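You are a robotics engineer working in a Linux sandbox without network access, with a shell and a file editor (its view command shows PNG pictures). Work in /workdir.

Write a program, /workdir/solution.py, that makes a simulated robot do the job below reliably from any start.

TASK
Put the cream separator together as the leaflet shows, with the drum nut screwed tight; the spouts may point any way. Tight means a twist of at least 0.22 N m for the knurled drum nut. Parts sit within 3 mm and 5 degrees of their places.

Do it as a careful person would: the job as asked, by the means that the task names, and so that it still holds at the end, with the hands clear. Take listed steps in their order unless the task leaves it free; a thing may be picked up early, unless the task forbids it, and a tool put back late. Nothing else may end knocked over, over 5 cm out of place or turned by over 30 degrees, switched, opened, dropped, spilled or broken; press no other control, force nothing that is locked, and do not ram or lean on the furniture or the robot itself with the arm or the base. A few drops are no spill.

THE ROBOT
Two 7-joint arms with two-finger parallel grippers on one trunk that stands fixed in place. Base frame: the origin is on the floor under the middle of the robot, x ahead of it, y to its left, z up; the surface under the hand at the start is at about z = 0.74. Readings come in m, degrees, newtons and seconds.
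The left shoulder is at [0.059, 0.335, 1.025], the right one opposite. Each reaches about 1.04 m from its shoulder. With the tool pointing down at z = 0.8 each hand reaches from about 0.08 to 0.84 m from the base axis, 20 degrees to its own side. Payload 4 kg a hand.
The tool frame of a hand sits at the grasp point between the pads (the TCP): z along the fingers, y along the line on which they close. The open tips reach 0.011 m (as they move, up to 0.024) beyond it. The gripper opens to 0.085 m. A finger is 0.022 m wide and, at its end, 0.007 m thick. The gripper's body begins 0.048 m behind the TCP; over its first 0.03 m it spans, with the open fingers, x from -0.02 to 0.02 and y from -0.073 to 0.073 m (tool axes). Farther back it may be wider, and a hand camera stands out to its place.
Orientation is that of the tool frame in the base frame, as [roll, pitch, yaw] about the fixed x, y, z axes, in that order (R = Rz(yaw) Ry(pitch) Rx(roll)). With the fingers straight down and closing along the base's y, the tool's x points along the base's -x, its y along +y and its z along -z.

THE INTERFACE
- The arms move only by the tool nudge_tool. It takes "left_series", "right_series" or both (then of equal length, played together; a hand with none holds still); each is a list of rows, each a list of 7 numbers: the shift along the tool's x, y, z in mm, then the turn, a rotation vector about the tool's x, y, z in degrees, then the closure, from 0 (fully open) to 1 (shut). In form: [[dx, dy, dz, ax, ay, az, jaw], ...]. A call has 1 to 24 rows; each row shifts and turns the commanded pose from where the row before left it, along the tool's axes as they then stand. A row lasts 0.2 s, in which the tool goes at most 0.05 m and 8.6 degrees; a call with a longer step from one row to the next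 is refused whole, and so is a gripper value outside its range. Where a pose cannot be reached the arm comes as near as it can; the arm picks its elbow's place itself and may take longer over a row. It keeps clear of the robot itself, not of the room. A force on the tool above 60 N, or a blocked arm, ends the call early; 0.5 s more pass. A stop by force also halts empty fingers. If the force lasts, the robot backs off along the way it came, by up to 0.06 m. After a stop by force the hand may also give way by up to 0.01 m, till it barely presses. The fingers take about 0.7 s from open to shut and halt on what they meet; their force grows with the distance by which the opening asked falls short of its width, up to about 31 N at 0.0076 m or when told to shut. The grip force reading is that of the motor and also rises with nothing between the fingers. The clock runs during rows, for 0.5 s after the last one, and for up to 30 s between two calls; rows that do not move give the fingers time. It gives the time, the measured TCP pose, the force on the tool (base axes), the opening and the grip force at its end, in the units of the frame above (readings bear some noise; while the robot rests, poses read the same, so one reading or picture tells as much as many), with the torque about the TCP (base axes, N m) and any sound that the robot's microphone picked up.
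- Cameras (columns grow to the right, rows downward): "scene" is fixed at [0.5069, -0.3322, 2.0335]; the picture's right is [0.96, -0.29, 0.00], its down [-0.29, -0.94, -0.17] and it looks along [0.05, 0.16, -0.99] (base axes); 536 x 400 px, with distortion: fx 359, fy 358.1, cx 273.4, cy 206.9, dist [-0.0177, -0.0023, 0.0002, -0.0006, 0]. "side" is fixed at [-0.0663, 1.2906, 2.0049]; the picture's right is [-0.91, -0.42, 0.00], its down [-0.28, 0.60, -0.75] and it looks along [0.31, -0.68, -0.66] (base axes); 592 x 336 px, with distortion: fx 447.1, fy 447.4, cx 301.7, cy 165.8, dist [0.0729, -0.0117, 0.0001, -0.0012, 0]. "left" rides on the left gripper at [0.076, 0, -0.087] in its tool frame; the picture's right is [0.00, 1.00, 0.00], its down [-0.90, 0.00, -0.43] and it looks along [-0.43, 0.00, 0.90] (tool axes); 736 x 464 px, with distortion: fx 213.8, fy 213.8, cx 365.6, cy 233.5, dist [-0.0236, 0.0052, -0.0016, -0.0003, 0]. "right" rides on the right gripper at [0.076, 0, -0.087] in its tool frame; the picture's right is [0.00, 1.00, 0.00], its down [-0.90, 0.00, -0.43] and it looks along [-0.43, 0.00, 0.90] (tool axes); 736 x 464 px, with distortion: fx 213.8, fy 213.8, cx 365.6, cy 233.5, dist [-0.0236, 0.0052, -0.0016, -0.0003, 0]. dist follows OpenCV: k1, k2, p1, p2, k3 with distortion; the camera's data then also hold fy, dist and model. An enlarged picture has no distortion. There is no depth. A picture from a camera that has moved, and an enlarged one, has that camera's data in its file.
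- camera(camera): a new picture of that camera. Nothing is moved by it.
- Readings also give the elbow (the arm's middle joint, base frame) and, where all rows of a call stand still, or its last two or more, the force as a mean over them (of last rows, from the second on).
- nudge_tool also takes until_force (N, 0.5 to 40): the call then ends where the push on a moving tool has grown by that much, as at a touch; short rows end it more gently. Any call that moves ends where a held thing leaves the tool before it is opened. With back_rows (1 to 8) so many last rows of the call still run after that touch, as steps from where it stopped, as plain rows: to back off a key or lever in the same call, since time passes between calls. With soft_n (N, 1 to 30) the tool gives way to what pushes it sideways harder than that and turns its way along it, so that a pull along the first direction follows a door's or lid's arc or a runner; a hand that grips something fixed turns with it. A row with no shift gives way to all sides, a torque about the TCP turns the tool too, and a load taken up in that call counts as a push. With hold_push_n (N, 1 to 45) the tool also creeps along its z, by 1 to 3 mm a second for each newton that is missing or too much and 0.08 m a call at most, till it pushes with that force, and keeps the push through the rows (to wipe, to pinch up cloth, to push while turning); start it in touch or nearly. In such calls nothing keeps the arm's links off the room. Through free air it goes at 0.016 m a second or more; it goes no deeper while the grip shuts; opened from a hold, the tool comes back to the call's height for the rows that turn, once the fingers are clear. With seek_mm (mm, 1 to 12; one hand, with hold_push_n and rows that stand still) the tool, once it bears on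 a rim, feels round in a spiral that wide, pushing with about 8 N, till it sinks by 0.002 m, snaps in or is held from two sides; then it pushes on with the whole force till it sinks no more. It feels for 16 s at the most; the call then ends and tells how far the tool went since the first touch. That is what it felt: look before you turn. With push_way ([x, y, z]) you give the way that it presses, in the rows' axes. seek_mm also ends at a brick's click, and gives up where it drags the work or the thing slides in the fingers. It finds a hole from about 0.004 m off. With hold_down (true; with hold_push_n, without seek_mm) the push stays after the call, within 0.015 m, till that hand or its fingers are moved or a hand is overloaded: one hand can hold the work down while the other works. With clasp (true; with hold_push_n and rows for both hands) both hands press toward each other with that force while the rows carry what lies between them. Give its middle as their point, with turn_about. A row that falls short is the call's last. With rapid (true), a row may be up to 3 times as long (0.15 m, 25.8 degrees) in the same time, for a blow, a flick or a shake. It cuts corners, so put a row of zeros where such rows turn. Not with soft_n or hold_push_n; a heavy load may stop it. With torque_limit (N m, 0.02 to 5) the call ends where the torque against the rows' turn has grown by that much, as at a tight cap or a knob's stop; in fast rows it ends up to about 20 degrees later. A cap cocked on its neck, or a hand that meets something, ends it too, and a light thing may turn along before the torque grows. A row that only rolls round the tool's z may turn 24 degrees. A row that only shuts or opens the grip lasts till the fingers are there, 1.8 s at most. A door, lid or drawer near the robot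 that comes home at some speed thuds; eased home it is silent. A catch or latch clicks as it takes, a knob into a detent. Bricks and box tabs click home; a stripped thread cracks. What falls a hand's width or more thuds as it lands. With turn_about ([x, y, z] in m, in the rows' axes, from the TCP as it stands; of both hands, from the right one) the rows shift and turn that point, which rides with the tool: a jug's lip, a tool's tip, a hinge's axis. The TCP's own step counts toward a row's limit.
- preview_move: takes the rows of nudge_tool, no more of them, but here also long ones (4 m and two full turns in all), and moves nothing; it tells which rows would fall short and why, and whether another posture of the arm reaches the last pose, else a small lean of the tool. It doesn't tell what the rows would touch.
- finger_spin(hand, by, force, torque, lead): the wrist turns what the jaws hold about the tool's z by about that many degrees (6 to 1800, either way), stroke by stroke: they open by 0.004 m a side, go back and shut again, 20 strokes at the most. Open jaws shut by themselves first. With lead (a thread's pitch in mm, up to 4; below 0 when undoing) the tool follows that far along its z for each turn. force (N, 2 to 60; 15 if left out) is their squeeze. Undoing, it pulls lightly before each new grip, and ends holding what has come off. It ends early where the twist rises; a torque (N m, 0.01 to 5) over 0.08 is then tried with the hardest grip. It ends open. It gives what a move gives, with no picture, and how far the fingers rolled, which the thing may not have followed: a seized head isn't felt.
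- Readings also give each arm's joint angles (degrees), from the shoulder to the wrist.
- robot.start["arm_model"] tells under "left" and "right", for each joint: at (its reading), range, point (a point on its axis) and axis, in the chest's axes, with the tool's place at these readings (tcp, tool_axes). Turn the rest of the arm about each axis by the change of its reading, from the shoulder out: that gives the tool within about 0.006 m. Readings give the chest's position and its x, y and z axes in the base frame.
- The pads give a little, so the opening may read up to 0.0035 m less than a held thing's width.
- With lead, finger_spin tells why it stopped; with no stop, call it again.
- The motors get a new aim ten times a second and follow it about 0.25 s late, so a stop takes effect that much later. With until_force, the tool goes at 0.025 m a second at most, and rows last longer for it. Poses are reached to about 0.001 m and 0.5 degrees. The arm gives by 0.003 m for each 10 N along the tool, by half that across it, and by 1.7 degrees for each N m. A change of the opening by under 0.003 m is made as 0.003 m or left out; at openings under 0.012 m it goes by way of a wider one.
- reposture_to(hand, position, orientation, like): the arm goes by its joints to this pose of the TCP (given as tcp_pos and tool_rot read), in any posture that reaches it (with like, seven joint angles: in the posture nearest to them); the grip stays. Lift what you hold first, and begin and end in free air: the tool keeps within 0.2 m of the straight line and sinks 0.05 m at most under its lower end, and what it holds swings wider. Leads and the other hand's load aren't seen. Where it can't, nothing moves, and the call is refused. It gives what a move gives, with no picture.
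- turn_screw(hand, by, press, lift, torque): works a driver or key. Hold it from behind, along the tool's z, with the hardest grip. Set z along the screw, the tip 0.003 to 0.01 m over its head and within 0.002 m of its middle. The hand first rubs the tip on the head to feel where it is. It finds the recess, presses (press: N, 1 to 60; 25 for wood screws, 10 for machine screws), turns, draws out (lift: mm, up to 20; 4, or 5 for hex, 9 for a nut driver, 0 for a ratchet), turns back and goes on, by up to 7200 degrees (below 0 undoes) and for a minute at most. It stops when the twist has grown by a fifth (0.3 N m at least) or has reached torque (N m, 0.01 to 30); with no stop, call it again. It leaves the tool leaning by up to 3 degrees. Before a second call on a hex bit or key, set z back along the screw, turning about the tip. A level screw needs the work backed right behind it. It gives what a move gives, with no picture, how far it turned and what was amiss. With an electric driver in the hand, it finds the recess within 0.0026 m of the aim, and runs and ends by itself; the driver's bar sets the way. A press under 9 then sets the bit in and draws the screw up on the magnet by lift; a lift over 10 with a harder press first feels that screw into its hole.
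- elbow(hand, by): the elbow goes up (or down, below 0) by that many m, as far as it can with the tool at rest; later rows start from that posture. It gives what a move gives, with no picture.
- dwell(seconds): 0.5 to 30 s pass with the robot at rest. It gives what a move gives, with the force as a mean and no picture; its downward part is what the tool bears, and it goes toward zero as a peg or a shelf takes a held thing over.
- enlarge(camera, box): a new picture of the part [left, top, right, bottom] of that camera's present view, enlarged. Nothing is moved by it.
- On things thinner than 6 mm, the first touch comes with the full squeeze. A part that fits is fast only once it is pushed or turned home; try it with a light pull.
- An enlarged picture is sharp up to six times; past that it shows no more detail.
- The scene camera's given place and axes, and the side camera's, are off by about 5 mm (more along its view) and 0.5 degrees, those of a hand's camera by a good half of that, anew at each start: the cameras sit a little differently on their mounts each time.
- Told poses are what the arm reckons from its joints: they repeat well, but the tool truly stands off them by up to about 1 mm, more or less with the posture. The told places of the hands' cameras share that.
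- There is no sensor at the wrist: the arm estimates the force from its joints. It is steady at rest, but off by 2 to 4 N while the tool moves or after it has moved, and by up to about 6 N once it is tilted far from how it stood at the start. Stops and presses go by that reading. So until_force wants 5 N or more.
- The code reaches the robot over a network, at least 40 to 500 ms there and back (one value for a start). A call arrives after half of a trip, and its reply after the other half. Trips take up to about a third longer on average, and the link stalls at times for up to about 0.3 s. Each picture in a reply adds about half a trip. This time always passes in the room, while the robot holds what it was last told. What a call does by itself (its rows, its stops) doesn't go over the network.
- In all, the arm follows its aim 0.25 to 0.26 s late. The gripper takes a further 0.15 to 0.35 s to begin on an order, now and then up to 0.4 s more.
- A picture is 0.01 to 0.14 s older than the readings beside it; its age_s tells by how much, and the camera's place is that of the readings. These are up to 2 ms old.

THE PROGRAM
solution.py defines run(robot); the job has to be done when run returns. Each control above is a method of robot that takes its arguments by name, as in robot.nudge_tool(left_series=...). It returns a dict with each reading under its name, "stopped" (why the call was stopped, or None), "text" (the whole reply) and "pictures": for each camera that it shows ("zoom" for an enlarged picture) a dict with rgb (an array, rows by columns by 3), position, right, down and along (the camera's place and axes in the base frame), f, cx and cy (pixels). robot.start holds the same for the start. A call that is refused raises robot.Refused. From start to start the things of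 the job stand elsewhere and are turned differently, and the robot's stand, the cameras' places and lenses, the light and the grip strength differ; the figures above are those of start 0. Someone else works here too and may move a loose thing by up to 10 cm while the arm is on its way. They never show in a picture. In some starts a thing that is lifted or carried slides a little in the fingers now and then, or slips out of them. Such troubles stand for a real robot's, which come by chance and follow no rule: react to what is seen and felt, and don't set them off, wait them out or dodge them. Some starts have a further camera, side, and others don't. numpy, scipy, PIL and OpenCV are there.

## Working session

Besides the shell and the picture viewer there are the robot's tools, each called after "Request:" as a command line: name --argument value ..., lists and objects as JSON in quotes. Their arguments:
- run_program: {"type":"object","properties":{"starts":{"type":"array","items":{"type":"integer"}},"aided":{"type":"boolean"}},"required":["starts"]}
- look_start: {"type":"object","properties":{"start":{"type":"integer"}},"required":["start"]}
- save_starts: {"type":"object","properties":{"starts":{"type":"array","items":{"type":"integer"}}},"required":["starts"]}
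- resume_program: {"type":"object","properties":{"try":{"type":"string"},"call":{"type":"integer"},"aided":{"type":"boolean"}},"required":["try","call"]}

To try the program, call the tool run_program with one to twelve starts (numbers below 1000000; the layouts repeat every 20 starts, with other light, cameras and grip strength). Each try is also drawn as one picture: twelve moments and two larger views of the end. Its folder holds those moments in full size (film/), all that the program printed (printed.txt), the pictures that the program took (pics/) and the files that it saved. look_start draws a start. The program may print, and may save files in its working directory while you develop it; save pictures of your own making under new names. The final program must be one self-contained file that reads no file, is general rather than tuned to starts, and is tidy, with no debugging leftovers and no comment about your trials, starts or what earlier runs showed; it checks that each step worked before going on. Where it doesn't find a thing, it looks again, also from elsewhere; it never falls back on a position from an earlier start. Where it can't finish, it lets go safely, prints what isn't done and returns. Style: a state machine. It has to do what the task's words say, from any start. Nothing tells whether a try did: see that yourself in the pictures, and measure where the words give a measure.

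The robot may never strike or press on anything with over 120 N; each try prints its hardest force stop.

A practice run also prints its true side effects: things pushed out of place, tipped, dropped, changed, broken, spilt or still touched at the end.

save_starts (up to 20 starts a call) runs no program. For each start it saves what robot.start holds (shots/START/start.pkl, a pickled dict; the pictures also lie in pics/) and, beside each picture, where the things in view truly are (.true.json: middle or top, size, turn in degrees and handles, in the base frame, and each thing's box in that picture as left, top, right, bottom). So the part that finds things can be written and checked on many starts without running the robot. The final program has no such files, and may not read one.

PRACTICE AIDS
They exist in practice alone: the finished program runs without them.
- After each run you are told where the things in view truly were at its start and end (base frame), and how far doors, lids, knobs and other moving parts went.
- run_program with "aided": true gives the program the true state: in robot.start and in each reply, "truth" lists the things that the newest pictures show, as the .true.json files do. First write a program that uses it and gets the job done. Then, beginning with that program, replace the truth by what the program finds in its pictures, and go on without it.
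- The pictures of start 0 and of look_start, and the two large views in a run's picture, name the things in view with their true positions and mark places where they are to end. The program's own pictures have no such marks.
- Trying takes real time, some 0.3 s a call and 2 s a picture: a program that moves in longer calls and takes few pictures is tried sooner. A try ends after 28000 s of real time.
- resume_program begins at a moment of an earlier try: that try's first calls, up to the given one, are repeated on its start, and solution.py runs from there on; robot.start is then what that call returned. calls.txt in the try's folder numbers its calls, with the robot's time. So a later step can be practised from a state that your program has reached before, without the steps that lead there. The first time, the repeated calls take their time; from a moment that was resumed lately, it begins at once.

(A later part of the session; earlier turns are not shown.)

```bash
cd /workdir && sed -n 420,800p src/50_job.py
```

```text
        self.move = move
        return State.HAND_OVER if move.onward else State.LAY

    def hand_over(self):
        """Holds the part out, and lets the other hand take it."""
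        giver, onward = self.move.arm, self.move.onward
        taker, name = onward.arm, self.part.shape.name
        self.travel(giver, *holding(self.move.spot, giver.load), step=0.03)
        part, taker.opening = giver.held, onward.grip.opening
        fingers = Thing(Shape("fingers", boxes=np.vstack(hand_boxes(giver.width)[:2]) / MM),
                        giver.place, giver.axes)
        place, axes = holding(part, onward.load)
        self.follow_route(taker, place - RETREAT * axes[:, 2], axes)
        try:
            for back, doubt in ((0.03, 4), (0.0, 2), (0.0, 1)):
                seen = Sighting(taker.look(surroundings([part], 0.012)), [part], [fingers],
                                doubt * spread(1, 1, 1, 1, 1), part.middle, part.axes)
                if seen.support < 0.5 or not self.move.grip.fits(giver.width):
                    raise Trouble(f"the {name} is not seen in the {giver.side} hand")
                part = seen.thing
                place, axes = holding(part, onward.load)
                if taker.move((place - back * axes[:, 2], axes), step=0.01, until_force=8.0):
                    raise Trouble(f"the {taker.side} hand met something on its way to the {name}")
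            taker.grip(onward.grip.closed)
            if not onward.grip.fits(taker.width):
                raise Trouble(f"the {taker.side} hand's grip on the {name} reads {taker.width:.4f} m")
            giver.load, taker.load = None, part.seen_from(taker.place, taker.axes)
            giver.opening, self.move = self.move.grip.opening, onward
        finally:
            free = giver if taker.load else taker
            free.grip(giver.opening if taker.load else onward.grip.opening)
            free.move((free.place - RETREAT * free.axes[:, 2], free.axes), step=0.01)
        return State.SET_DOWN

    def lay(self):
        """Lays the part down on its spot."""
        arm, grip, spot = self.move.arm, self.move.grip, self.move.spot
        peg, (place, axes) = self.peg_at(spot), holding(spot, arm.load)
        self.travel(arm, place + 0.07 * bool(peg) * UP, axes, step=0.03)
        view = arm.look(surroundings([arm.held, spot]))
        self.check_load(arm, view, 1)
        if peg:
            seen = sight_resting(view, peg, [arm.held], 1.5)
            if seen.support > 0.55:
                spot.place[:2] = seen.thing.place[:2]
        place, axes = holding(spot, arm.load)
        self.feel_down(arm, place + (self.least_rise(arm, place, axes) - 1.5 * MM) * UP, axes)
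        arm.let_go(grip.opening)
        self.loose.append(spot)
        self.setbacks, self.tried = self.setbacks + 1, []
        self.rise(arm, 0.035)
        return State.CHOOSE

    def put_away(self, arm):
        """Lowers a load as it hangs onto the nearest bare part of the table, and lets it go."""
        held, terrain = arm.held, self.terrain()
        shifts = [(place - held.middle) * [1, 1, 0] - (held.lowest - TABLE) * UP
                  for place in free_places(held.shape, terrain)]
        shifts = [shift for shift in shifts if arm.ease(arm.place + shift, arm.axes) > 0]
        place = arm.place + min(shifts, key=np.linalg.norm, default=(TABLE - held.lowest) * UP)
        with suppress(Trouble):
            self.travel(arm, place, arm.axes, step=0.03)
        self.feel_down(arm, np.array([*arm.place[:2], place[2] - MM]), arm.axes)
        self.lost_at = arm.held.middle
        arm.let_go(self.move.grip.opening)
        self.rise(arm, 0.035)

    def least_rise(self, arm, place, axes):
        """How far over a pose the load has to be let go, for the hand to stay clear."""
        grip = self.move.grip
        _, rises = burden(arm, self.terrain(), place[None], axes[None], (grip.width + 4 * MM, grip.loose), 0)
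        return min(rises[0], grip.drop)

    def see_load(self, arm, view, doubt):
        """Measures the load in the fingers; tells whether it is there."""
        pads = arm.place + (tip_reach(arm.width) - 0.008) * arm.axes[:, 2]
        tries = []
        for wider in (1, 2, 4):
            slack = wider * doubt * spread(2, 1 / wider, 2, 2, 3, 2)
            tries.append(Sighting(view, [arm.held], self.stack, slack, pads, arm.axes))
            if tries[-1].support > 0.75:
                break
        seen = max(tries, key=merit)
        if seen.support < 0.55 or not self.move.grip.fits(arm.width):
            return False
        arm.load = seen.thing.seen_from(arm.place, arm.axes)
        return True

    def check_load(self, arm, view, doubt):
        if not self.see_load(arm, view, doubt):
            raise Trouble(f"the {arm.load.shape.name} is not seen in the fingers")

    def rim_points(self):
        """Points round the top of the separator, for a picture that takes it in."""
        rim = self.rim()
        if rim.shape is BOWL:
            return rim.to_base(ring(0.03, 0.02, 12)[0])
        return rim.to_base(ring(rim.shape.circles[0, 0] + 0.005, rim.shape.height, 24)[0])

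    def see_stack(self, arm, view, doubt):
        """Measures the separator, if enough of it shows beside the load."""
        stack = Sighting(view, self.stack, [arm.held], doubt * spread(2.5, 2.5, 0.5))
        if stack.shown > 25:
            if stack.support < 0.5:
                self.lost_at, self.stack_lost = self.rim().middle, True
                raise Trouble("the separator is not where it was")
            self.shift_stack(stack.thing.place - self.stack[0].place)

    def measure(self, arm, doubt):
        """Measures the load in the fingers and the separator under it, in one picture."""
        view = arm.look(np.vstack([surroundings([arm.held], 0.005), self.rim_points()]))
        self.check_load(arm, view, doubt)
        if arm.load.shape is not BOWL:
            self.see_stack(arm, view, doubt)

    def gap(self, arm):
        """How far the load is over its seat."""
        return arm.held.place[2] - self.seat()[2]

    def fit(self):
        """Lines the part up, lowers it onto its seat by touch, and lets it go."""
        arm, grip, shape = self.move.arm, self.move.grip, self.part.shape
        self.measure(arm, 1.5)
        place, axes = self.seated_pose(arm, arm.axes)
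        entry = place + (grip.entry + 0.004) * UP
        entry[2] = min(entry[2], arm.place[2] - 0.003)
        if self.feel_down(arm, entry, axes, slow=0.0):
            raise Trouble(f"the {shape.name} met something over its seat")
        self.measure(arm, 0.7)
        place, axes = self.seated_pose(arm, arm.axes)
        rise = self.least_rise(arm, place, axes)
        self.lower(arm, place + (rise if grip.drop else -0.005) * UP, axes, rise)
        if shape is NUT:
            return State.SCREW
        if self.gap(arm) > rise + grip.doubt:
            self.work_in(arm, rise)
        self.part = Thing(shape, self.seat(), arm.held.axes)
        arm.let_go(grip.loose)
        return State.CHECK

    def lower(self, arm, place, axes, rise):
        """Lowers the load; friction on its way down the spindle is pushed through."""
        for force in (8.0, 11.0, 14.0):
            self.feel_down(arm, place, axes, force, 0.0 if self.move.grip.drop else 0.016)
            if not rise + 0.014 < self.gap(arm) < self.move.grip.entry - 0.006:
                return

    def work_in(self, arm, rise):
        """Turns a part that rests too high to and fro under a light push, till it sinks."""
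        grip = self.move.grip
        self.measure(arm, 0.7)
        if self.gap(arm) < rise + grip.doubt:
            return
        if self.gap(arm) > rise + 0.011:
            raise Trouble(f"the {self.part.shape.name} does not go onto its seat")
        start, steps = arm.place[2], max(grip.sweep // 7, 1)
        push = min(self.gap(arm) - rise, 0.005)
        arm.move((arm.place - 0.005 * UP, arm.axes), step=0.002)
        for angle in [7.5] * steps + [-7.5] * 2 * steps + [7.5] * steps:
            if start - arm.place[2] > 0.75 * push:
                break
            rotation, centre = turn(angle * UP), self.seat()
            end = centre + rotation @ (arm.place - centre), rotation @ arm.axes
            arm.play(arm.rows(line((arm.place, arm.axes), end, angle=2.6)))
        arm.move((arm.place + 0.004 * UP, arm.axes), step=0.002)
        self.feel_down(arm, arm.place - (self.gap(arm) + 0.008) * UP, arm.axes, 10.0, 0.02)
        self.measure(arm, 0.7)
        if self.gap(arm) > rise + grip.doubt + 0.5 * MM:
            raise Trouble(f"the {self.part.shape.name} sticks {self.gap(arm) / MM:.0f} mm over its seat")

    def screw(self):
        """Runs the nut down stroke by stroke, and tightens it."""
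        arm, grip = self.move.arm, self.move.grip
        load, nut, self.lost_at = arm.load, arm.held, self.seat()
        upright, nut.axes = self.seated_pose(arm, arm.axes)[1], np.eye(3)
        arm.load, seat = None, self.seat()[2]

        def poses(angles, heights):
            axes = turn(angles[:, None] * UP) @ upright
            feet = self.seat() + np.maximum(heights - seat, 0)[..., None] * UP
            return feet - axes @ load.place, axes

        def turn_to(end, pitch=0.0, push=0.0, **options):
            start = wrap(tool_heading(arm.axes) - tool_heading(upright))
            angles = np.linspace(start, end, int(abs(end - start) / 7.8) + 2)[1:]
            heights = nut.place[2] - push + pitch * (angles - start) / 360
            stopped = arm.play(arm.rows(zip(*poses(angles, heights))), **options)
            nut.place[2] += pitch * (wrap(tool_heading(arm.axes) - tool_heading(upright)) - start) / 360
            nut.place[2] = max(nut.place[2], seat)
            return stopped

        angles = np.arange(-90.0, 91.0, 5.0)
        barred = angles[np.isinf(burden(arm, self.terrain(), *poses(angles, np.array(seat)),
                                        (grip.loose,) * 2, 0.02, 0.002)[0])]
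        last = min(barred[barred < 0].max(initial=-95) + 10, -30)
        first = last + max((barred[barred > 0].min(initial=95) - 10 - last) // 30 * 30, 60)
        stopped, idle = turn_to(last, PITCH, MM, torque_limit=0.3), [0.0]
        for _ in range(int(3600 / (first - last))):
            arm.grip(grip.loose)
            seen = Sighting(arm.look(surroundings([nut], 0.012)), [nut], self.stack, spread(1, 1, 1.5))
            if seen.support < 0.5 or apart(seen.thing, self.stack[ORDER.index(DRUM_BASE)]) > 0.003:
                raise Trouble("the drum nut is not on the spindle")
            stalled = seen.thing.place[2] - nut.place[2] > 0.25 * MM or nut.place[2] <= seat
            nut.place = seen.thing.place
            turn_to(first)
            idle.append(arm.read("torque")[2])
            arm.grip(grip.closed)
            if not grip.fits(arm.width):
                raise Trouble(f"the grip on the drum nut reads {arm.width:.4f} m")
            if (stopped or stalled) and nut.place[2] < seat + 1.2 * MM and self.tighten(arm, np.mean(idle)):
                self.part = Thing(NUT, self.seat())
                arm.grip(grip.loose)
                return State.CHECK
            stopped = turn_to(last, PITCH, MM * (nut.place[2] > seat + 0.01), torque_limit=0.3)
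        self.loose.append(nut)
        raise Trouble("the drum nut does not come tight")

    def tighten(self, arm, idle):
        """Turns the nut on in small steps; tells whether it has taken a twist that makes it tight."""
        centre, twists, widths = self.seat(), [], []
        turns = turn(np.arange(-2.0, -44.0, -2.0)[:, None] * UP)
        for row in arm.rows(zip(centre + turns @ (arm.place - centre), turns @ arm.axes)):
            arm.play([row])
            twists.insert(0, arm.read("torque")[2] - idle)
            widths.append(arm.width)
            counts = np.arange(1, len(twists) + 1)
            if (np.cumsum(twists) / counts - 2.5 * TWIST_NOISE / np.sqrt(counts) > TIGHT)[1:].any():
                return True
        # Pads that were prised apart by the knurl have given all the twist that they can.
        prised = (widths - np.minimum.accumulate(widths)).max() > MM
        return prised and np.convolve(twists, np.ones(3) / 3, "valid").max() > TIGHT + TWIST_NOISE / 2

    def check(self):
        """Lifts the hand clear and looks whether the part sits as it should."""
        arm, part = self.move.arm, self.part
        self.rise(arm, 0.035)
        view = arm.look(surroundings([part], 0.04))
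        below = Sighting(view, self.stack, [part], spread(1.5, 1.5, 0.5))
        if below.support > 0.5 and below.count > 25:
            self.shift_stack(below.thing.place - self.stack[0].place)
        part.place = self.seat()
        seen = Sighting(view, [part], self.stack, spread(1.5, 1.5, 3, 2, 2), part.middle)
        error = seen.thing.middle - part.middle
        if seen.support < 0.5 or error[2] < -2.5 * MM:
            self.lost_at = part.middle
            raise Trouble(f"the {part.shape.name} is not seen on its seat")
        if np.linalg.norm(error) > 2.8 * MM or seen.thing.tilt > 4:
            self.loose.append(seen.thing)
            raise Trouble(f"the {part.shape.name} does not sit as it should")
        part.place[:2] = seen.thing.to_base(part.shape.height * UP)[:2]
        part.axes = swing(part.axes[:, 2], UP) @ part.axes
        self.stack.append(part)
        self.setbacks, self.tried, self.dismissed = 0, [], []
        return State.CHOOSE

    def look_at(self, target, side, distance, points=None):
        """A view of a place, by the free hand that gets it best from about that side."""
        options, terrain = [], self.terrain()
        for arm, lean in product([arm for arm in self.arms if not arm.load], (0, 15, 30, 45)):
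            axes = attitude(HEADINGS, lean)
            places = target - np.clip(1.2 - target[2], 0.18, distance) * axes[..., 2] - axes @ CAMERA_PLACE
            cost = burden(arm, terrain, places, axes, (arm.opening,) * 2, 0.02, 0.12)[0] / 4
            cost += lean / 30 + abs(wrap(HEADINGS - side)) / 90 + self.parked(arm) / 2
            options.append((cost.min(), arm, (places[cost.argmin()], axes[cost.argmin()])))
        for cost, arm, pose in sorted(options, key=lambda option: option[0]):
            if np.isfinite(cost) and route(arm, terrain, (arm.place, arm.axes), pose, None):
                self.travel(arm, *pose)
                return arm.look(points)
        return None

    def review(self, view):
        """Brings what is known up to date with a wide view."""
        eye = view.camera()[0]
        for thing in list(self.loose):
            seen = Sighting(view, [thing], self.near(thing), spread(3, 3, 1))
            if seen.shown > 0.55 * len(thing.shape.edges(thing.to_own(eye))[0]) and seen.support < 0.45:
                self.forget(thing)
        if self.stack_lost and eye[2] > self.stack_top() + 0.06:
            rim = self.rim()
            for place in Plan(view, rim.place[2]).round_things(rim.shape, 0.0, 3):
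                moved = [Thing(t.shape, t.place + place - rim.place, t.axes) for t in self.stack]
                seen = Sighting(view, [moved.pop(self.stack.index(rim))], moved, spread(3, 3, 1))
                if self.stack_lost and seen.support > 0.68 and seen.count > 60:
                    self.shift_stack(seen.thing.place - rim.place)
                    self.stack_lost = False
        for shape in self.missing():
            if shape is TAP:
                for group in sort_out(sight_taps(view, self.stack))[:1]:
                    self.enter(group)
            else:
                for group in sort_out(sight_anyhow(view, shape, self.things(), self.terrain()), 1)[:2]:
                    if shape in self.missing() and group[0].support > 0.57:
                        self.examine(view, group[0].thing)

    def examine(self, first, guess):
        """Looks closely, from another side, at what a first view seemed to show, and notes it."""
        side = tool_heading(first.told_axes.T @ CAMERA_AXES)
        view = self.look_at(guess.middle, side - np.copysign(70, wrap(side)), 0.19 + guess.shape.radius,
                            surroundings([guess], 0.045))
        best = (0.0, None)
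        for seen in sight_anyhow(view, guess.shape, self.things(), self.terrain())[:8] if view else ():
            thing = seen.thing
            again = Sighting(first, [thing], self.near(thing), spread(1.5, 1.5, 1.5))
            if seen.support + again.support > 1.25 and again.weakest > 0.4 and all(
                    np.linalg.norm(thing.place - other.place) > 0.01 for other in self.dismissed):
                best = max(best, (merit(seen) + merit(again), thing), key=lambda pair: pair[0])
        if best[1]:
            thing = right_way_round(view, best[1])
            if thing.shape in NOZZLES:
                thing = max((with_nozzle_found(v, thing) for v in (first, view)), key=lambda pair: pair[1])[0]
            (self.stack if thing.shape is MOTOR else self.loose).append(thing)

    def search(self):
        """Looks for what is missing: round the place where it was lost, then all over the table."""
        far = 0.31 + max((shape.radius for shape in self.missing()), default=MOTOR.radius)
        lookouts = [(np.array([x, y, TABLE]), far)
                    for x in (0.3, 0.52, 0.74) for y in np.arange(-0.58, 0.4, 0.22)]
        lookouts += [(motor.to_base(MOTOR.height * UP), far - 0.12) for motor in self.stack[:1] * 3]
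        lookouts.sort(key=lambda lookout: np.linalg.norm((lookout[0] - self.lost_at)[:2]))
        for number, (target, distance) in enumerate([(self.lost_at, far)] * 2 + lookouts):
            view = self.look_at(target, (0, 70, -70)[(number + self.setbacks // 2) % 3], distance)
            if view:
                self.review(view)
            if not (self.missing() or self.stack_lost):
                break
        else:
            self.setbacks, self.dismissed = self.setbacks + 2, []
        if self.stack_lost or not self.stack:
            raise Trouble("the separator is not to be found")
        if any(arm.load for arm in self.arms):
            return State.LIFT
        if ORDER[len(self.stack)] not in [thing.shape for thing in self.loose]:
            raise Trouble(f"the {ORDER[len(self.stack)].name} is not to be found")
        return State.CHOOSE

    def recover(self):
        """Gets the hand clear after a trouble, and decides where the job is taken up again."""
        if self.move:
            arm, shape = self.move.arm, self.part.shape
            if arm.load and not self.see_load(arm, arm.look(surroundings([arm.held], 0.02)), 1.5):
                held, arm.load = arm.held, None
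                self.lost_at = np.array([*held.place[:2], TABLE])
                if apart(held, self.stack[0]) < 0.03 and shape is ORDER[len(self.stack)]:
                    # It may well have fallen onto its seat.
                    self.part = Thing(shape, self.seat(), held.axes if shape in NOZZLES else None)
                    arm.grip(self.move.grip.loose)
                    return State.CHECK
            if not arm.load:
                arm.grip(max(arm.opening, self.move.grip.loose))
            elif self.setbacks % 4 == 3 and shape is not TAP:
                # This grip keeps failing, so the part is set down and taken anew.
                self.move.put = None
            with suppress(Trouble):
                self.rise(arm, 0.03, step=0.01)
        if self.stack_lost or self.missing() and not any(arm.load for arm in self.arms):
            return State.SEARCH
        return State.LIFT if any(arm.load for arm in self.arms) else State.CHOOSE

    def finish(self):
        """Lets go of what is still held, takes the hands away, and tells what is not done."""
        for arm in self.arms:
            with suppress(Trouble, self.robot.Refused):
                if arm.load:
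                    self.put_away(arm)
        for arm in self.arms:
            with suppress(Trouble, self.robot.Refused):
                self.park(arm)
        if len(self.stack) < len(STEPS):
            names = dict.fromkeys(shape.name for shape in ORDER[len(self.stack):])
            print(f"Not put together: {', '.join(names)}. Last trouble: {self.trouble}.")
        return State.END


def run(robot):
    Job(robot).run()
```

```bash
cd /workdir && cat src/20_arm.py
```

```text
# ---------------------------------------------------------------- the arms

UPPER_ARM, FOREARM, WRIST_TO_TCP = 0.4208, 0.3143, 0.3095
FULL_OPENING = 0.085
CAMERA_PLACE = np.array([0.0763, 0.0, -0.0867])
CAMERA_AXES = np.array([[0.0, 1.0, 0.0], [-0.9026, 0.0, -0.4305], [-0.4305, 0.0, 0.9026]])


def tip_reach(opening):
    """How far the finger tips reach beyond the TCP."""
    return np.sqrt(0.057 ** 2 - (opening / 2 - 0.006) ** 2) - 0.033


def hand_boxes(opening):
    """Boxes, in the tool frame, round the pads, the gripper's front, and all that is behind it."""
    half, tip = opening / 2 / MM, tip_reach(opening) / MM

    def both_sides(*boxes):
        return [((x0, min(s * y0, s * y1), z0), (x1, max(s * y0, s * y1), z1))
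                for (x0, y0, z0), (x1, y1, z1) in boxes for s in (1, -1)]

    pads = both_sides(((-11, half, tip - 7), (11, half + 7, tip)),
                      ((-11, half, tip - 38), (11, half + 13, tip - 7)))
    front = both_sides(((-14, half + 2, tip - 48), (14, half + 22, tip - 38)),
                       ((-19, half, tip - 68), (19, half + 32, tip - 48)))
    front.append(((-20, -40, -70), (20, 40, -48)))
    back = [((-20, -70, -95), (20, 70, -62)), ((-38, -38, -150), (38, 38, -84)),
            ((-55, -20, -120), (-38, 20, -84)), ((38, -13, -120), (98, 13, -83)),
            ((38, -45, -165), (78, 45, -136))]
    return [np.array(boxes) * MM for boxes in (pads, front, back)]


def hand_touches(points, opening, margin):
    """Whether any of some points, given in the tool frame, comes within a margin of the hand."""
    points = np.reshape(points, (-1, 3))
    return any(((points > low - margin) & (points < high + margin)).all(axis=1).any()
               for low, high in np.vstack(hand_boxes(opening)))


@lru_cache(maxsize=64)
def hand_points(opening):
    """Points on the pads, and points on the rest of the hand and the wrist."""
    pads, front, back = hand_boxes(opening)
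    wrist = [ring(0.04 if z > -0.26 else 0.055, z, 12)[0] for z in np.arange(-0.36, -0.15, 0.02)]
    return (np.vstack([box_points(*box, 0.007) for box in pads]),
            np.vstack([box_points(*box, 0.015) for box in (*front, *back)] + wrist))


def line(start, end, step=0.045, angle=8.0):
    """Evenly spaced poses from start (left out) to end."""
    (p0, a0), (p1, a1) = start, end
    rotation = turn_vector(a0.T @ a1)
    count = int(np.ceil(max(np.linalg.norm(p1 - p0) / step, np.linalg.norm(rotation) / angle, 1e-6)))
    share = np.arange(1, count + 1)[:, None] / count
    return list(zip(p0 + share * (p1 - p0), a0 @ turn(share * rotation)))


class Arm:
    """One arm: its readings, what it can reach, and its moves."""

    def __init__(self, robot, readings, side):
        self.robot, self.readings, self.side = robot, readings, side
        self.outward = 1.0 if side == "left" else -1.0
        model = robot.start["arm_model"][side]
        self.shoulder = np.add(model["point"][1], robot.start["chest position"])
        self.opening, self.load = FULL_OPENING, None
        self.mount, self.offset, self.wood = np.zeros(6), np.zeros(3), None
        self.lens = robot.start["pictures"][side]

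    def read(self, name):
        return np.array(self.readings[f"{self.side}_{name}"], float)

    @property
    def place(self):
        return self.read("tcp_pos") + self.offset

    @property
    def axes(self):
        return Rotation.from_euler("xyz", self.read("tool_rot"), degrees=True).as_matrix()

    @property
    def width(self):
        return float(self.read("grip_width"))

    @property
    def held(self):
        """The load, as a thing in the base frame."""
        return self.load.carried(self.place, self.axes)

    @property
    def flipped(self):
        """Whether the shoulder has gone over backward, where it soon meets a limit."""
        _, pitch, roll = self.read("joint angles")[:3]
        return pitch < 0 and abs(roll) > 50

    def body(self, load):
        """Points on the hand and on a load in it, in the tool frame; a load sags beside the fingers."""
        points = [*hand_points(self.opening), *hand_points(self.width)]
        if load:
            probe = load.to_base(load.shape.probe)
            points += [probe, probe + 0.09 * abs(probe[:, 1:2]) * UP]
        return np.vstack(points)

    def limbs(self, wrist):
        """The elbow's axis and the forearm's direction for places of the wrist, with the elbow up."""
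        reach = np.linalg.norm(wrist - self.shoulder, axis=-1, keepdims=True)
        out = (wrist - self.shoulder) / reach
        hinge = unit(np.cross(UP, out))
        run = (UPPER_ARM ** 2 - FOREARM ** 2 + reach ** 2) / (2 * reach)
        rise = np.sqrt(np.maximum(UPPER_ARM ** 2 - run ** 2, 0.0))
        return hinge, unit((reach - run) * out - rise * np.cross(out, hinge))

    def posture(self, place, axes):
        """The wrist's place and its three angles at poses of the tool."""
        along = axes[..., 2]
        wrist = place - WRIST_TO_TCP * along
        hinge, forearm = self.limbs(wrist)
        pivot = unit(np.cross(forearm, along))
        bend = np.degrees(np.arccos(np.clip((forearm * along).sum(-1), -1, 1)))
        return wrist, signed_angle(hinge, pivot, forearm), bend, signed_angle(-pivot, axes[..., 1], along)

    def poses(self, wrists, angles):
        """The tool's poses at places and angles of the wrist."""
        def turned(vectors, about, by):
            return (turn(about * by[:, None]) @ vectors[..., None])[..., 0]

        hinge, forearm = self.limbs(wrists)
        pivot = turned(hinge, forearm, angles[:, 0])
        along = turned(forearm, pivot, angles[:, 1])
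        across = turned(-pivot, along, angles[:, 2])
        return wrists + WRIST_TO_TCP * along, np.stack([np.cross(across, along), across, along], axis=-1)

    def forearm(self, place, axes):
        """Points on the middle line of the forearm."""
        wrist = place - WRIST_TO_TCP * axes[..., 2]
        return wrist[..., None, :] - np.linspace(0, FOREARM, 8)[:, None] * self.limbs(wrist)[1][..., None, :]

    def ease(self, place, axes):
        """Room that poses leave to the arm's limits: below 0 none, from 1 on plenty."""
        wrist, twist, bend, roll = self.posture(place, axes)
        reach = np.linalg.norm(wrist - self.shoulder, axis=-1)
        return np.min([(0.728 - reach) / 0.035, (reach - 0.27) / 0.06, (113 - bend) / 12,
                       (bend - 14) / 20, (125 - abs(twist)) / 40, (160 - abs(roll)) / 50,
                       (wrist[..., 0] - 0.17) / 0.08], axis=0)

    def row(self, shift=(0, 0, 0), rotation=(0, 0, 0)):
        closure = np.clip(1 - self.opening / FULL_OPENING, 0, 1)
        return [float(v) for v in (*np.divide(shift, MM), *rotation, closure)]

    def rows(self, poses):
        p0, a0, rows = self.place, self.axes, []
        for p1, a1 in poses:
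            rows.append(self.row(a0.T @ (p1 - p0), turn_vector(a0.T @ a1)))
            p0, a0 = p1, a1
        return rows

    def call(self, control, **arguments):
        reply = getattr(self.robot, control)(**arguments)
        self.readings.update(reply)
        return reply

    def play(self, rows, **options):
        """Runs rows; returns why they were stopped, or None."""
        for first in range(0, len(rows), 24):
            series = {f"{self.side}_series": rows[first:first + 24]}
            stopped = self.call("nudge_tool", **series, **options)["stopped"]
            if stopped:
                return stopped
        return None

    def move(self, *waypoints, step=0.045, **options):
        """Goes through (place, axes) waypoints; returns why it was stopped, or None."""
        poses, last = [], (self.place, self.axes)
        for waypoint in waypoints:
            poses += line(last, waypoint, step)
            last = waypoint
        return self.play(self.rows(poses), **options)

    def grip(self, opening):
        self.opening = opening
        self.play([self.row()])

    def let_go(self, opening):
        self.load = None
        self.grip(opening)

    def is_at(self, place, axes, distance, angle):
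        return (np.linalg.norm(place - self.place) < distance
                and np.linalg.norm(turn_vector(self.axes.T @ axes)) < angle)

    def repose(self, place, axes):
        """Goes to a pose by the joints, in the posture with the elbow up."""
        wrist, twist, bend, roll = self.posture(place, axes)
        span = wrist - self.shoulder
        reach = np.linalg.norm(span)
        pitch = np.degrees(np.arccos(span[2] / reach)) - corner(UPPER_ARM, reach, FOREARM)
        like = [-self.outward * heading_of(span), pitch, 0.0, 180 - corner(UPPER_ARM, FOREARM, reach),
                self.outward * twist, bend, self.outward * roll]
        self.call("reposture_to", hand=self.side, position=place.tolist(), like=[float(a) for a in like],
                  orientation=Rotation.from_matrix(axes).as_euler("xyz", degrees=True).tolist())

    def look(self, points=None):
        """An enlarged view that takes in some points, or else all that lies ahead of the fingers."""
        size = np.array(self.lens["rgb"].shape[1::-1])
        if points is None:
            box = [0.213 * size[0], 0, 0.787 * size[0], 0.574 * size[1]]
        else:
            seen = ((points - self.place) @ self.axes - CAMERA_PLACE) @ CAMERA_AXES.T
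            pixels = self.lens["f"] * seen[:, :2] / np.maximum(seen[:, 2:], 0.02)
            pixels = np.clip(pixels + [self.lens["cx"], self.lens["cy"]], 0, size)
            low, high = pixels.min(axis=0), pixels.max(axis=0)
            finest = max(0.26 * MM * self.lens["f"] / np.median(seen[:, 2]), 1 / 4.5)
            half = size / 2 * min(max(*(high - low + 24) / size, finest), 1.0)
            middle = np.clip((low + high) / 2, half, size - half)
            box = [*(middle - half), *(middle + half)]
        picture = self.robot.enlarge(camera=self.side, box=[int(round(v)) for v in box])["pictures"]["zoom"]
        # The picture's own pose is newer than the readings, and the one that sightings refer to.
        axes = np.array([picture[name] for name in ("right", "down", "along")]).T @ CAMERA_AXES
        self.readings[f"{self.side}_tool_rot"] = Rotation.from_matrix(axes).as_euler("xyz", degrees=True)
        self.offset += picture["position"] - self.axes @ CAMERA_PLACE - self.place
        pads, front, _ = hand_boxes(self.width)
        return View(picture, self, [self.place + box_points(low - MM, high + MM, 1.0) @ self.axes.T
                                    for low, high in (*pads, *front)])

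    def swivel(self):
        """How far the elbow has swung from its highest place."""
        out = unit(self.place - WRIST_TO_TCP * self.axes[:, 2] - self.shoulder)
        elbow = self.read("elbow") - self.shoulder
        top, elbow = UP - out * out[2], elbow - out * (out @ elbow)
        return float(signed_angle(top, elbow, out))
```

```bash
cd /workdir && cat dev/v.sh; bash dev/v.sh 050_start140 478 496 | cut -c1-220; cat dev/t42.py | head -60; cat dev/hooks.py
```

```text
#!/bin/bash
# v.sh RUN [from [to]] : compact log
awk -v a="${2:-0}" -v b="${3:-99999}" '{n=$2; sub("#","",n); if ($2 !~ /^#/ || (n+0>=a && n+0<=b)) print}' /workdir/runs/$1/out.txt | sed "s/nudge_tool //; s/stopped in row \([0-9]*\) (.*hand): the force on the tool changed.*/TOUCH\1/; s/{'until_force': \([0-9]*\).0}/U\1/; s/  */ /g; s/\[ /[/g; s/ \]/]/g; s/ tq=\[[^]]*\]//" | cut -c1-260
 887.8 #478 see float 18 sup 0.00 n 0 [0. 0. 0. 0. 0. 0.]
 887.8 #478 see bowl 1 sup 0.86 n 126 [1.4 -0.12 0.18 0.05 0.11 0.]
 887.8 #478 == CHOOSE 19 
 887.8 #478 == TAKE 19 tap at [802.56 134.01 752.92] tilt 93 left cost 2.12 lean 45 take -55 w42 h112 put -170
 892.6 #479 . r n=14 p=[329.1 -500.4 1130.2] f=[-0.2 0.9 0.2] w=14.8 j=[-8 0 25 91 0 89 2] 
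 895.7 #480 . reposture_to l n=0 {'like': [-31.273092580109278, 0.46555971504666616, 0.0, 90.69868542024128, 0.0, 88.83575486471204, 1.273092580109277]} p=[329.8 500.2 1130.] f=[0.1 0. -0.1] w=43.9 j=[18 -1 51 92 0 89 3]
 901.8 #481 . l n=24 p=[690.4 232.6 824.2] f=[-0.5 -1.5 0.8] w=59.9 j=[1 52 19 89 -78 57 116] 
 903.0 #482 . l n=2 p=[734.3 232.9 795.2] f=[-1.3 -2.3 0.7] w=59.9 j=[1 57 17 84 -83 52 124] 
 903.0 #483 see tap 1 sup 0.79 n 114 [1.27 -1.05 -0.11 0. 0. 0.2]
 905.4 #484 . l n=4 U8 p=[734.8 231.2 765.7] f=[0.7 -2.3 1.4] w=59.9 j=[0 60 15 84 -86 50 127] 
 905.4 #485 see tap 1 sup 0.78 n 112 [0.15 -0.34 -0.34 0. 0. -0.01]
 907.8 #486 . l n=1 p=[735. 231.1 766.] f=[1.1 -2.4 3.8] w=43.9 j=[0 60 15 84 -86 50 127] 
 907.8 #486 == LIFT 19 
 909.3 #487 . l n=4 p=[734.1 230.7 777.3] f=[-0.1 -1.9 -1.2] w=43.9 j=[1 59 16 84 -85 51 126] 
 909.3 #487 == CARRY 19 
 914.8 #488 . l n=24 p=[386.7 99.9 866.] f=[-1.4 0.5 -1.9] w=43.9 j=[48 34 23 99 -17 63 124] 
 920.3 #489 . l n=24 p=[588. -105.5 1254.9] f=[0.6 -1. 0.] w=43.9 j=[61 29 29 46 1 68 116] 
 922.5 #490 . l n=8 p=[560.1 -126.8 1144.] f=[0.5 0.4 -0.5] w=43.9 j=[78 39 37 56 20 66 114] 
 922.5 #490 == FIT 19 
 922.5 #491 see tap 1 sup 0.83 n 109 [0.56 -0.69 -0.15 -0.17 0.09 0.81]
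 922.5 #491 see bowl 19 sup 0.77 n 120 [2.42 -4.57 -0.62 0. 0. 0.]
 925.6 #492 . l n=6 U8 p=[564.4 -131.3 1109.1] f=[1.6 -0.1 1.7] w=43.9 j=[78 40 37 61 22 61 110] 
 925.6 #493 see tap 1 sup 0.81 n 106 [-1.16 0.04 -0.75 0.02 0.92 -0.04]
 925.6 #493 see bowl 19 sup 0.77 n 121 [0.13 -0.31 -0.46 0. 0. 0.]
 929.0 #494 . l n=11 U8 p=[563.3 -131.7 1085.9] f=[-1.2 1.3 7.] w=43.9 j=[80 42 39 65 21 58 108] 
 930.7 #495 . l n=1 p=[563.3 -131.7 1085.8] f=[1.2 0.2 1.4] w=52.7 j=[80 42 39 65 21 58 108] 
 930.7 #495 == CHECK 19 
 931.7 #496 . l n=2 p=[564.1 -131.7 1116.9] f=[0.7 0.2 -1.] w=52.7 j=[79 40 38 60 21 62 111] 
exec(open('/workdir/dev/t11.py').read().split("if __file__")[0])
for run in sorted(sum([glob.glob('/workdir/runs/%s_*'%a) for a in sys.argv[1:]],[])):
    d=[s for n,s in LOG[run]['snaps'] if n=='CHOOSE' and len(s['stack'])==14]
    if not d: continue
    j=job(d[0]); out=[]
    while len(j.stack)<len(STEPS):
        shape=ORDER[len(j.stack)]
        try: st=j.choose()
        except Trouble as e: st=None
        if st is not State.TAKE: out.append('FAIL '+shape.name); break
        j.loose.remove(j.part)
        if j.move.spot: out.append(desc(j)); j.loose.append(j.move.spot); continue
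        ax=j.move.put@j.move.load.axes; j.stack.append(Thing(shape,j.seat(),swing(ax[:,2],UP)@ax))
        if shape in NOZZLES:
            end=j.stack[-1].to_base(np.array([shape.boxes[0,1,0]-0.015,0,0]))
            out.append(desc(j)+' gap %.0f'%(1e3*min(np.linalg.norm((t.to_base(t.shape.probe)-end)[:,:2],axis=1).min() for t in j.loose)))
        elif j.move.cost>2.6: out.append(desc(j))
    print(run[-12:],' | '.join(out))


# ======== development hooks ========
import pickle, time, traceback, base64
np.set_printoptions(precision=2, suppress=True, linewidth=200)
_F = open("out.txt", "w"); _J = {}; _LOG = []; _N = [0]
def note(*a):
    j = _J.get("job")
    print("%6.1f #%d" % (j.readings["t"] if j else 0, _J.get("calls", 0)), *a, file=_F); _F.flush()
_print = print
class _Spy:
    def __init__(s, r): s.r = r; s.start = r.start; s.Refused = r.Refused
    def __getattr__(s, n):
        f = getattr(s.r, n)
        def g(**k):
            try: out = f(**k)
            except s.r.Refused as e:
                note("   REFUSED", n, e); raise
            _J["calls"] = _J.get("calls", 0) + 1
            if n not in ("enlarge", "camera", "dwell"):
                h = k.get("hand") or ("left" if "left_series" in k else "right")
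                rows = k.get(h + "_series", [])
                snd = [l for l in out["text"].split("\n") if "sound" in l.lower() or "heard" in l.lower()]
                print("%6.1f #%d     . %s %s n=%d %s p=%s f=%s tq=%s w=%.1f j=%s %s %s" % (out["t"], _J["calls"], n, h[0], len(rows), {a: b for a, b in k.items() if "series" not in a and a not in ("hand", "position", "orientation")} or "",
                      np.array(out[h + "_tcp_pos"]) * 1000, np.array(out[h + "_wrist_force"]), np.array(out[h + "_torque"]), out[h + "_grip_width"] * 1000,
                      np.round(out[h + "_joint angles"]).astype(int), out["stopped"] or "", snd or ""), file=_F)
                if n in ("finger_spin",): print(out["text"][-500:], file=_F)
            return out
        return g
def _pack(t): return (t.shape.name, t.place.copy(), t.axes.copy())
_SH = {s.name: s for s in [*ORDER, STAND, PEG, LEAFLET]}
_SH["rack"] = PEG
def _unpack(p): return Thing(_SH[p[0]], p[1], p[2])
_look = Arm.look
def _look2(self, points=None):
    v = _look(self, points); _N[0] += 1; v.number = _J["calls"]; _J["view"] = v; v.drawn = None
    _LOG.append(dict(call=v.number, side=self.side, told=(v.told_place, v.told_axes, v.focal, v.centre), mount=self.mount.copy(), tool=(self.place, self.axes, self.width), seen=[]))
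    v.log = _LOG[-1]
    return v
Arm.look = _look2
_init = Sighting.__init__
def _init2(self, view, things, others, doubt, pivot=None, frame=np.eye(3)):
    _init(self, view, things, others, doubt, pivot, frame)
    if _J.get("state") in ("SURVEY", "SEARCH") or "fingers" in [t.shape.name for t in things] or _J.get("quiet"): return
    view.log["seen"].append(dict(state=_J.get("state"), before=[_pack(t) for t in things], after=[_pack(t) for t in self.things], others=[_pack(t) for t in others if t.shape.name in _SH], support=self.support, doubt=doubt, pivot=pivot, frame=frame))
    note("   see", things[-1].shape.name, len(things), "sup %.2f n %d" % (self.support, self.count), self.total * [1e3, 1e3, 1e3, 1, 1, 1])
Sighting.__init__ = _init2
def _snap(j):
    return dict(stack=[_pack(t) for t in j.stack], loose=[_pack(t) for t in j.loose], fixed=[_pack(t) for t in j.fixed], walls=j.walls, calls=_J.get("calls", 0),
                arms=[(a.mount, a.wood, a.opening, a.load and _pack(a.load)) for a in j.arms], part=j.part and _pack(j.part), part_index=j.loose.index(j.part) if j.part in j.loose else None,
                move=j.move and (j.arms.index(j.move.arm), _pack(j.move.load), j.move.put, j.move.spot and _pack(j.move.spot), j.move.grip.__dict__, j.move.onward and (_pack(j.move.onward.load), j.move.onward.grip.__dict__)), lost=(j.lost_at, j.stack_lost, j.setbacks),
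                start={k: j.robot.start[k] for k in ("arm_model", "chest position")}, lens=[{k: a.lens[k] for k in ("f", "cx", "cy")} for a in j.arms])
_SNAPS = []
def _wrap(name):
    f = getattr(Job, name.lower())
    def g(self):
        _J["state"] = name; _SNAPS.append((name, _snap(self)))
        extra = ""
        if name == "TAKE":
            m = self.move; m.take = holding(self.part, m.load)[1]
            extra = "%s at %s tilt %.0f %s cost %.2f lean %.0f take %.0f w%.0f h%.0f " % (self.part.shape.name, self.part.place * 1000, self.part.tilt, m.arm.side, m.cost, np.degrees(np.arcsin(m.take[2, 0])), wrap(tool_heading(m.take)), m.grip.width * 1e3, m.grip.height * 1e3) + ("put %.0f" % wrap(tool_heading(m.put)) if m.put is not None else "RESCUE") + (" spot %s" % (m.spot.place * 1000) if m.spot else "")
        if name in ("LAY", "HAND_OVER"):
            m = self.move; extra = "%s cost %.1f spot %s tool z %s" % (m.arm.side, m.cost, m.spot.place * 1000, holding(m.spot, m.load)[1][:, 2])
        note("==", name, len(self.stack), extra)
        if name == "RECOVER":
            note("TROUBLE", self.setbacks, self.trouble); _J.setdefault("troubles", []).append("#%d %s" % (_J["calls"], self.trouble.replace("arm did not get where it was sent: stopped in", "")[:70]))
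        if STOP and STOP(self, name): return State.END
        t = time.process_time(); out = f(self)
        if name in ("SURVEY", "SEARCH"):
            note("missing", [s.name for s in self.missing()], "cpu %.1f" % (time.process_time() - t))
            note("; ".join("%s %s%s" % (t.shape.name, np.round(t.place * 1000).astype(int), " t%.0f" % t.tilt if t.tilt > 0.1 else "") for t in (self.things() if name == "SURVEY" else self.loose[-1:]) if t.shape is not PEG))
        elif time.process_time() - t > 4: note("cpu %.0f" % (time.process_time() - t))
        return out
    setattr(Job, name.lower(), g)
STOP = None; RESUME = None
#EXTRA
for _s in State:
    if _s is not State.END: _wrap(_s.name)
def run(robot):
    state = State.SURVEY
    if RESUME:
        name, d = pickle.loads(base64.b64decode(RESUME)); state = State[name]; _J["calls"] = d["calls"]
        start = dict(robot.start); start.update(d["start"])
        if "left_tcp_pos" not in start: start.update(robot.dwell(seconds=0.5)); _J["calls"] += 1
        start["pictures"] = {h: dict(l, rgb=np.zeros((464, 736, 3), np.uint8)) for h, l in zip(HANDS, d["lens"])}
        spy = _Spy(robot); spy.start = start; j = Job(spy)
        j.stack, j.loose, j.fixed = ([_unpack(p) for p in d[k]] for k in ("stack", "loose", "fixed")); j.walls = d["walls"]
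        for a, (m, w, o, l) in zip(j.arms, d["arms"]): a.mount, a.wood, a.opening, a.load = m, w, o, l and _unpack(l)
        j.part = j.loose[d["part_index"]] if d["part_index"] is not None else d["part"] and _unpack(d["part"])
        if d["move"] and len(d["move"]) > 4:
            m = d["move"]; g = Grip(1, 1, 1, 1); g.__dict__.update(m[4])
            j.move = Move(0, j.arms[m[0]], g if m[2] is None else GRIPS[_SH[m[1][0]]], _unpack(m[1]), m[2], m[3] and _unpack(m[3]))
            if len(m) > 5 and m[5]:
                g = Grip(1, 1, 1, 1); g.__dict__.update(m[5][1]); j.move.onward = Move(0, j.arms[1 - m[0]], g, _unpack(m[5][0]))
        if "lost" in d: j.lost_at, j.stack_lost, j.setbacks = d["lost"]
        elif name == "SEARCH": j.lost_at = np.array([*j.move.arm.place[:2], TABLE])
        pegs = [t for t in j.fixed if t.shape is PEG]; j.fixed = [t for t in j.fixed if t not in pegs] + drying_board(pegs)
    else:
        j = Job(_Spy(robot))
    _J["job"] = j
    try: j.run(state)
    except Exception: note(traceback.format_exc()); _print("CRASH")
    pickle.dump(dict(views=_LOG, snaps=_SNAPS), open("log.pkl", "wb"))
    _print("stack", len(j.stack), _J.get("troubles", ""))
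```

```bash
cd /workdir && ls runs/050_start140 runs/050_start140/film runs/051* | head -60; sed -n 485,493p runs/050_start140/calls.txt | cut -c1-300
```

```text
runs/050_start140:
calls.txt
film
film.png
log.pkl
out.txt
pics
printed.txt
solution.py

runs/050_start140/film:
00_0s.png
01_30s.png
02_94s.png
03_117s.png
04_170s.png
05_222s.png
06_319s.png
07_395s.png
08_551s.png
09_683s.png
10_888s.png
11_947s.png

runs/051_start140:
calls.txt
film
film.png
log.pkl
out.txt
pics
printed.txt
solution.py
485 905.8 s enlarge
486 907.8 s nudge_tool
487 909.3 s nudge_tool
488 914.8 s nudge_tool
489 920.3 s nudge_tool
490 922.5 s nudge_tool
491 922.6 s enlarge
492 925.6 s nudge_tool
493 925.7 s enlarge
```

```bash
cd /workdir && cat dev/t11.py | head -50; cat dev/env.py; cat dev/build.py
```

```text
"""offline plan of all the steps from the first CHOOSE snapshot of runs"""
exec(open('/workdir/dev/show.py').read())
def note(*a): pass
class R: Refused=KeyError
def job(d):
    r=R(); r.start=dict(d['start']); r.start['pictures']={h:None for h in HANDS}
    j=Job(r)
    for a in j.arms:
        p,ax=j.rest_pose(a); j.readings[a.side+'_tcp_pos']=p; j.readings[a.side+'_tool_rot']=Rotation.from_matrix(ax).as_euler('xyz',degrees=True); j.readings[a.side+'_grip_width']=0.085
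    j.stack,j.loose,j.fixed=([unpack(p) for p in d[k]] for k in('stack','loose','fixed')); j.walls=d['walls']
    pegs=[t for t in j.fixed if t.shape is PEG]; j.fixed=[t for t in j.fixed if t not in pegs]+drying_board(pegs); return j
def desc(j):
    m=j.move; take=holding(j.part,m.load)[1]
    return '%s:%s%.1f L%d %d>%d%s'%(j.part.shape.name.split()[-1][:4],m.arm.side[0],m.cost,round(np.degrees(np.arcsin(take[2,0]))),wrap(tool_heading(take)),wrap(tool_heading(m.put)) if m.put is not None else 999,' lay(%d,%d)'%tuple(m.spot.middle[:2]*1000) if m.spot else '')
if __file__.endswith('t11.py'):
  for run in sys.argv[1:]:
    d=[s for n,s in LOG[run]['snaps'] if n=='CHOOSE'][0]; j=job(d); out=[]
    tap=[t for t in j.loose if t.shape is TAP]
    while len(j.stack)<len(STEPS):
        shape=ORDER[len(j.stack)]; t=time.time()
        try: st=j.choose()
        except Trouble as e: st=None
        if st is State.TAKE:
            if shape is TAP or j.move.cost>2.6 : out.append(desc(j))
            j.loose.remove(j.part)
            if j.move.spot: j.loose.append(j.move.spot); continue
            ax=j.move.put@j.move.load.axes
        else:
            out.append(('MISSING ' if st else 'INFEASIBLE ')+shape.name); ax=np.eye(3)
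            if not st: j.loose.remove([t for t in j.loose if t.shape is shape][0])
        j.stack.append(Thing(shape,j.seat(),swing(ax[:,2],UP)@ax))
    print(run[5:],'motor',np.round(j.stack[0].place[:2]*1000),'tap',[(np.round(t.middle[:2]*1000),round(heading_of(-t.axes[:,2]))) for t in tap],' | '.join(out),'%.1fs'%(time.time()-t))
import sys,pickle,glob,time,os
sys.path.insert(0,'/workdir/dev')
from mont import mont
for f in sorted(glob.glob('/workdir/src/[0-8]*.py')): exec(compile(open(f).read(),f,'exec'))
np.set_printoptions(precision=4,suppress=True,linewidth=200)
class FakeArm:
    def __init__(s,side,mount=None): s.side=side; s.mount=np.zeros(6) if mount is None else mount
def paint(view,things,others=(),im=None,col=(0,255,0),sc=1):
    if im is None: im=cv2.resize(view.rgb[:,:,::-1],None,fx=sc,fy=sc,interpolation=cv2.INTER_CUBIC).copy()
    things=[t for t in things if len(t.shape.circles)]
    if things:
        s,e=view.edges(things,others)
        if len(s):
            for u in view.project(s): cv2.circle(im,(int(((u[0]+.5)*sc-.5)*16),int(((u[1]+.5)*sc-.5)*16)),12,col,-1,cv2.LINE_AA,4)
    return im
"""build.py [final] [resume=RUNDIR:CALL] [stop=EXPR] [extra=FILE]"""
import sys,glob,pickle,base64
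src=''.join(open(f).read() for f in sorted(glob.glob('/workdir/src/[0-8]*.py')))
opt=dict(a.split('=',1) if '=' in a else (a,1) for a in sys.argv[1:])
if 'final' not in opt:
    h=open('/workdir/dev/hooks.py').read(); ex=''
    if 'stop' in opt: ex+='STOP = lambda j, name: %s\n'%opt['stop']
    if 'resume' in opt:
        d,c=opt['resume'].split(':'); S=pickle.load(open(d+'/log.pkl','rb'))['snaps']
        sn=[s for s in S if s[1]['calls']==int(c)][0]; print('resume in',sn[0],len(sn[1]['stack']))
        ex+='RESUME = %r\n'%base64.b64encode(pickle.dumps(sn))
    if 'extra' in opt: ex+=open(opt['extra']).read()
    src+=h.replace('#EXTRA',ex)
compile(src,'solution.py','exec'); open('/workdir/solution.py','w').write(src); print(len(src.split('\n')),'lines')
```

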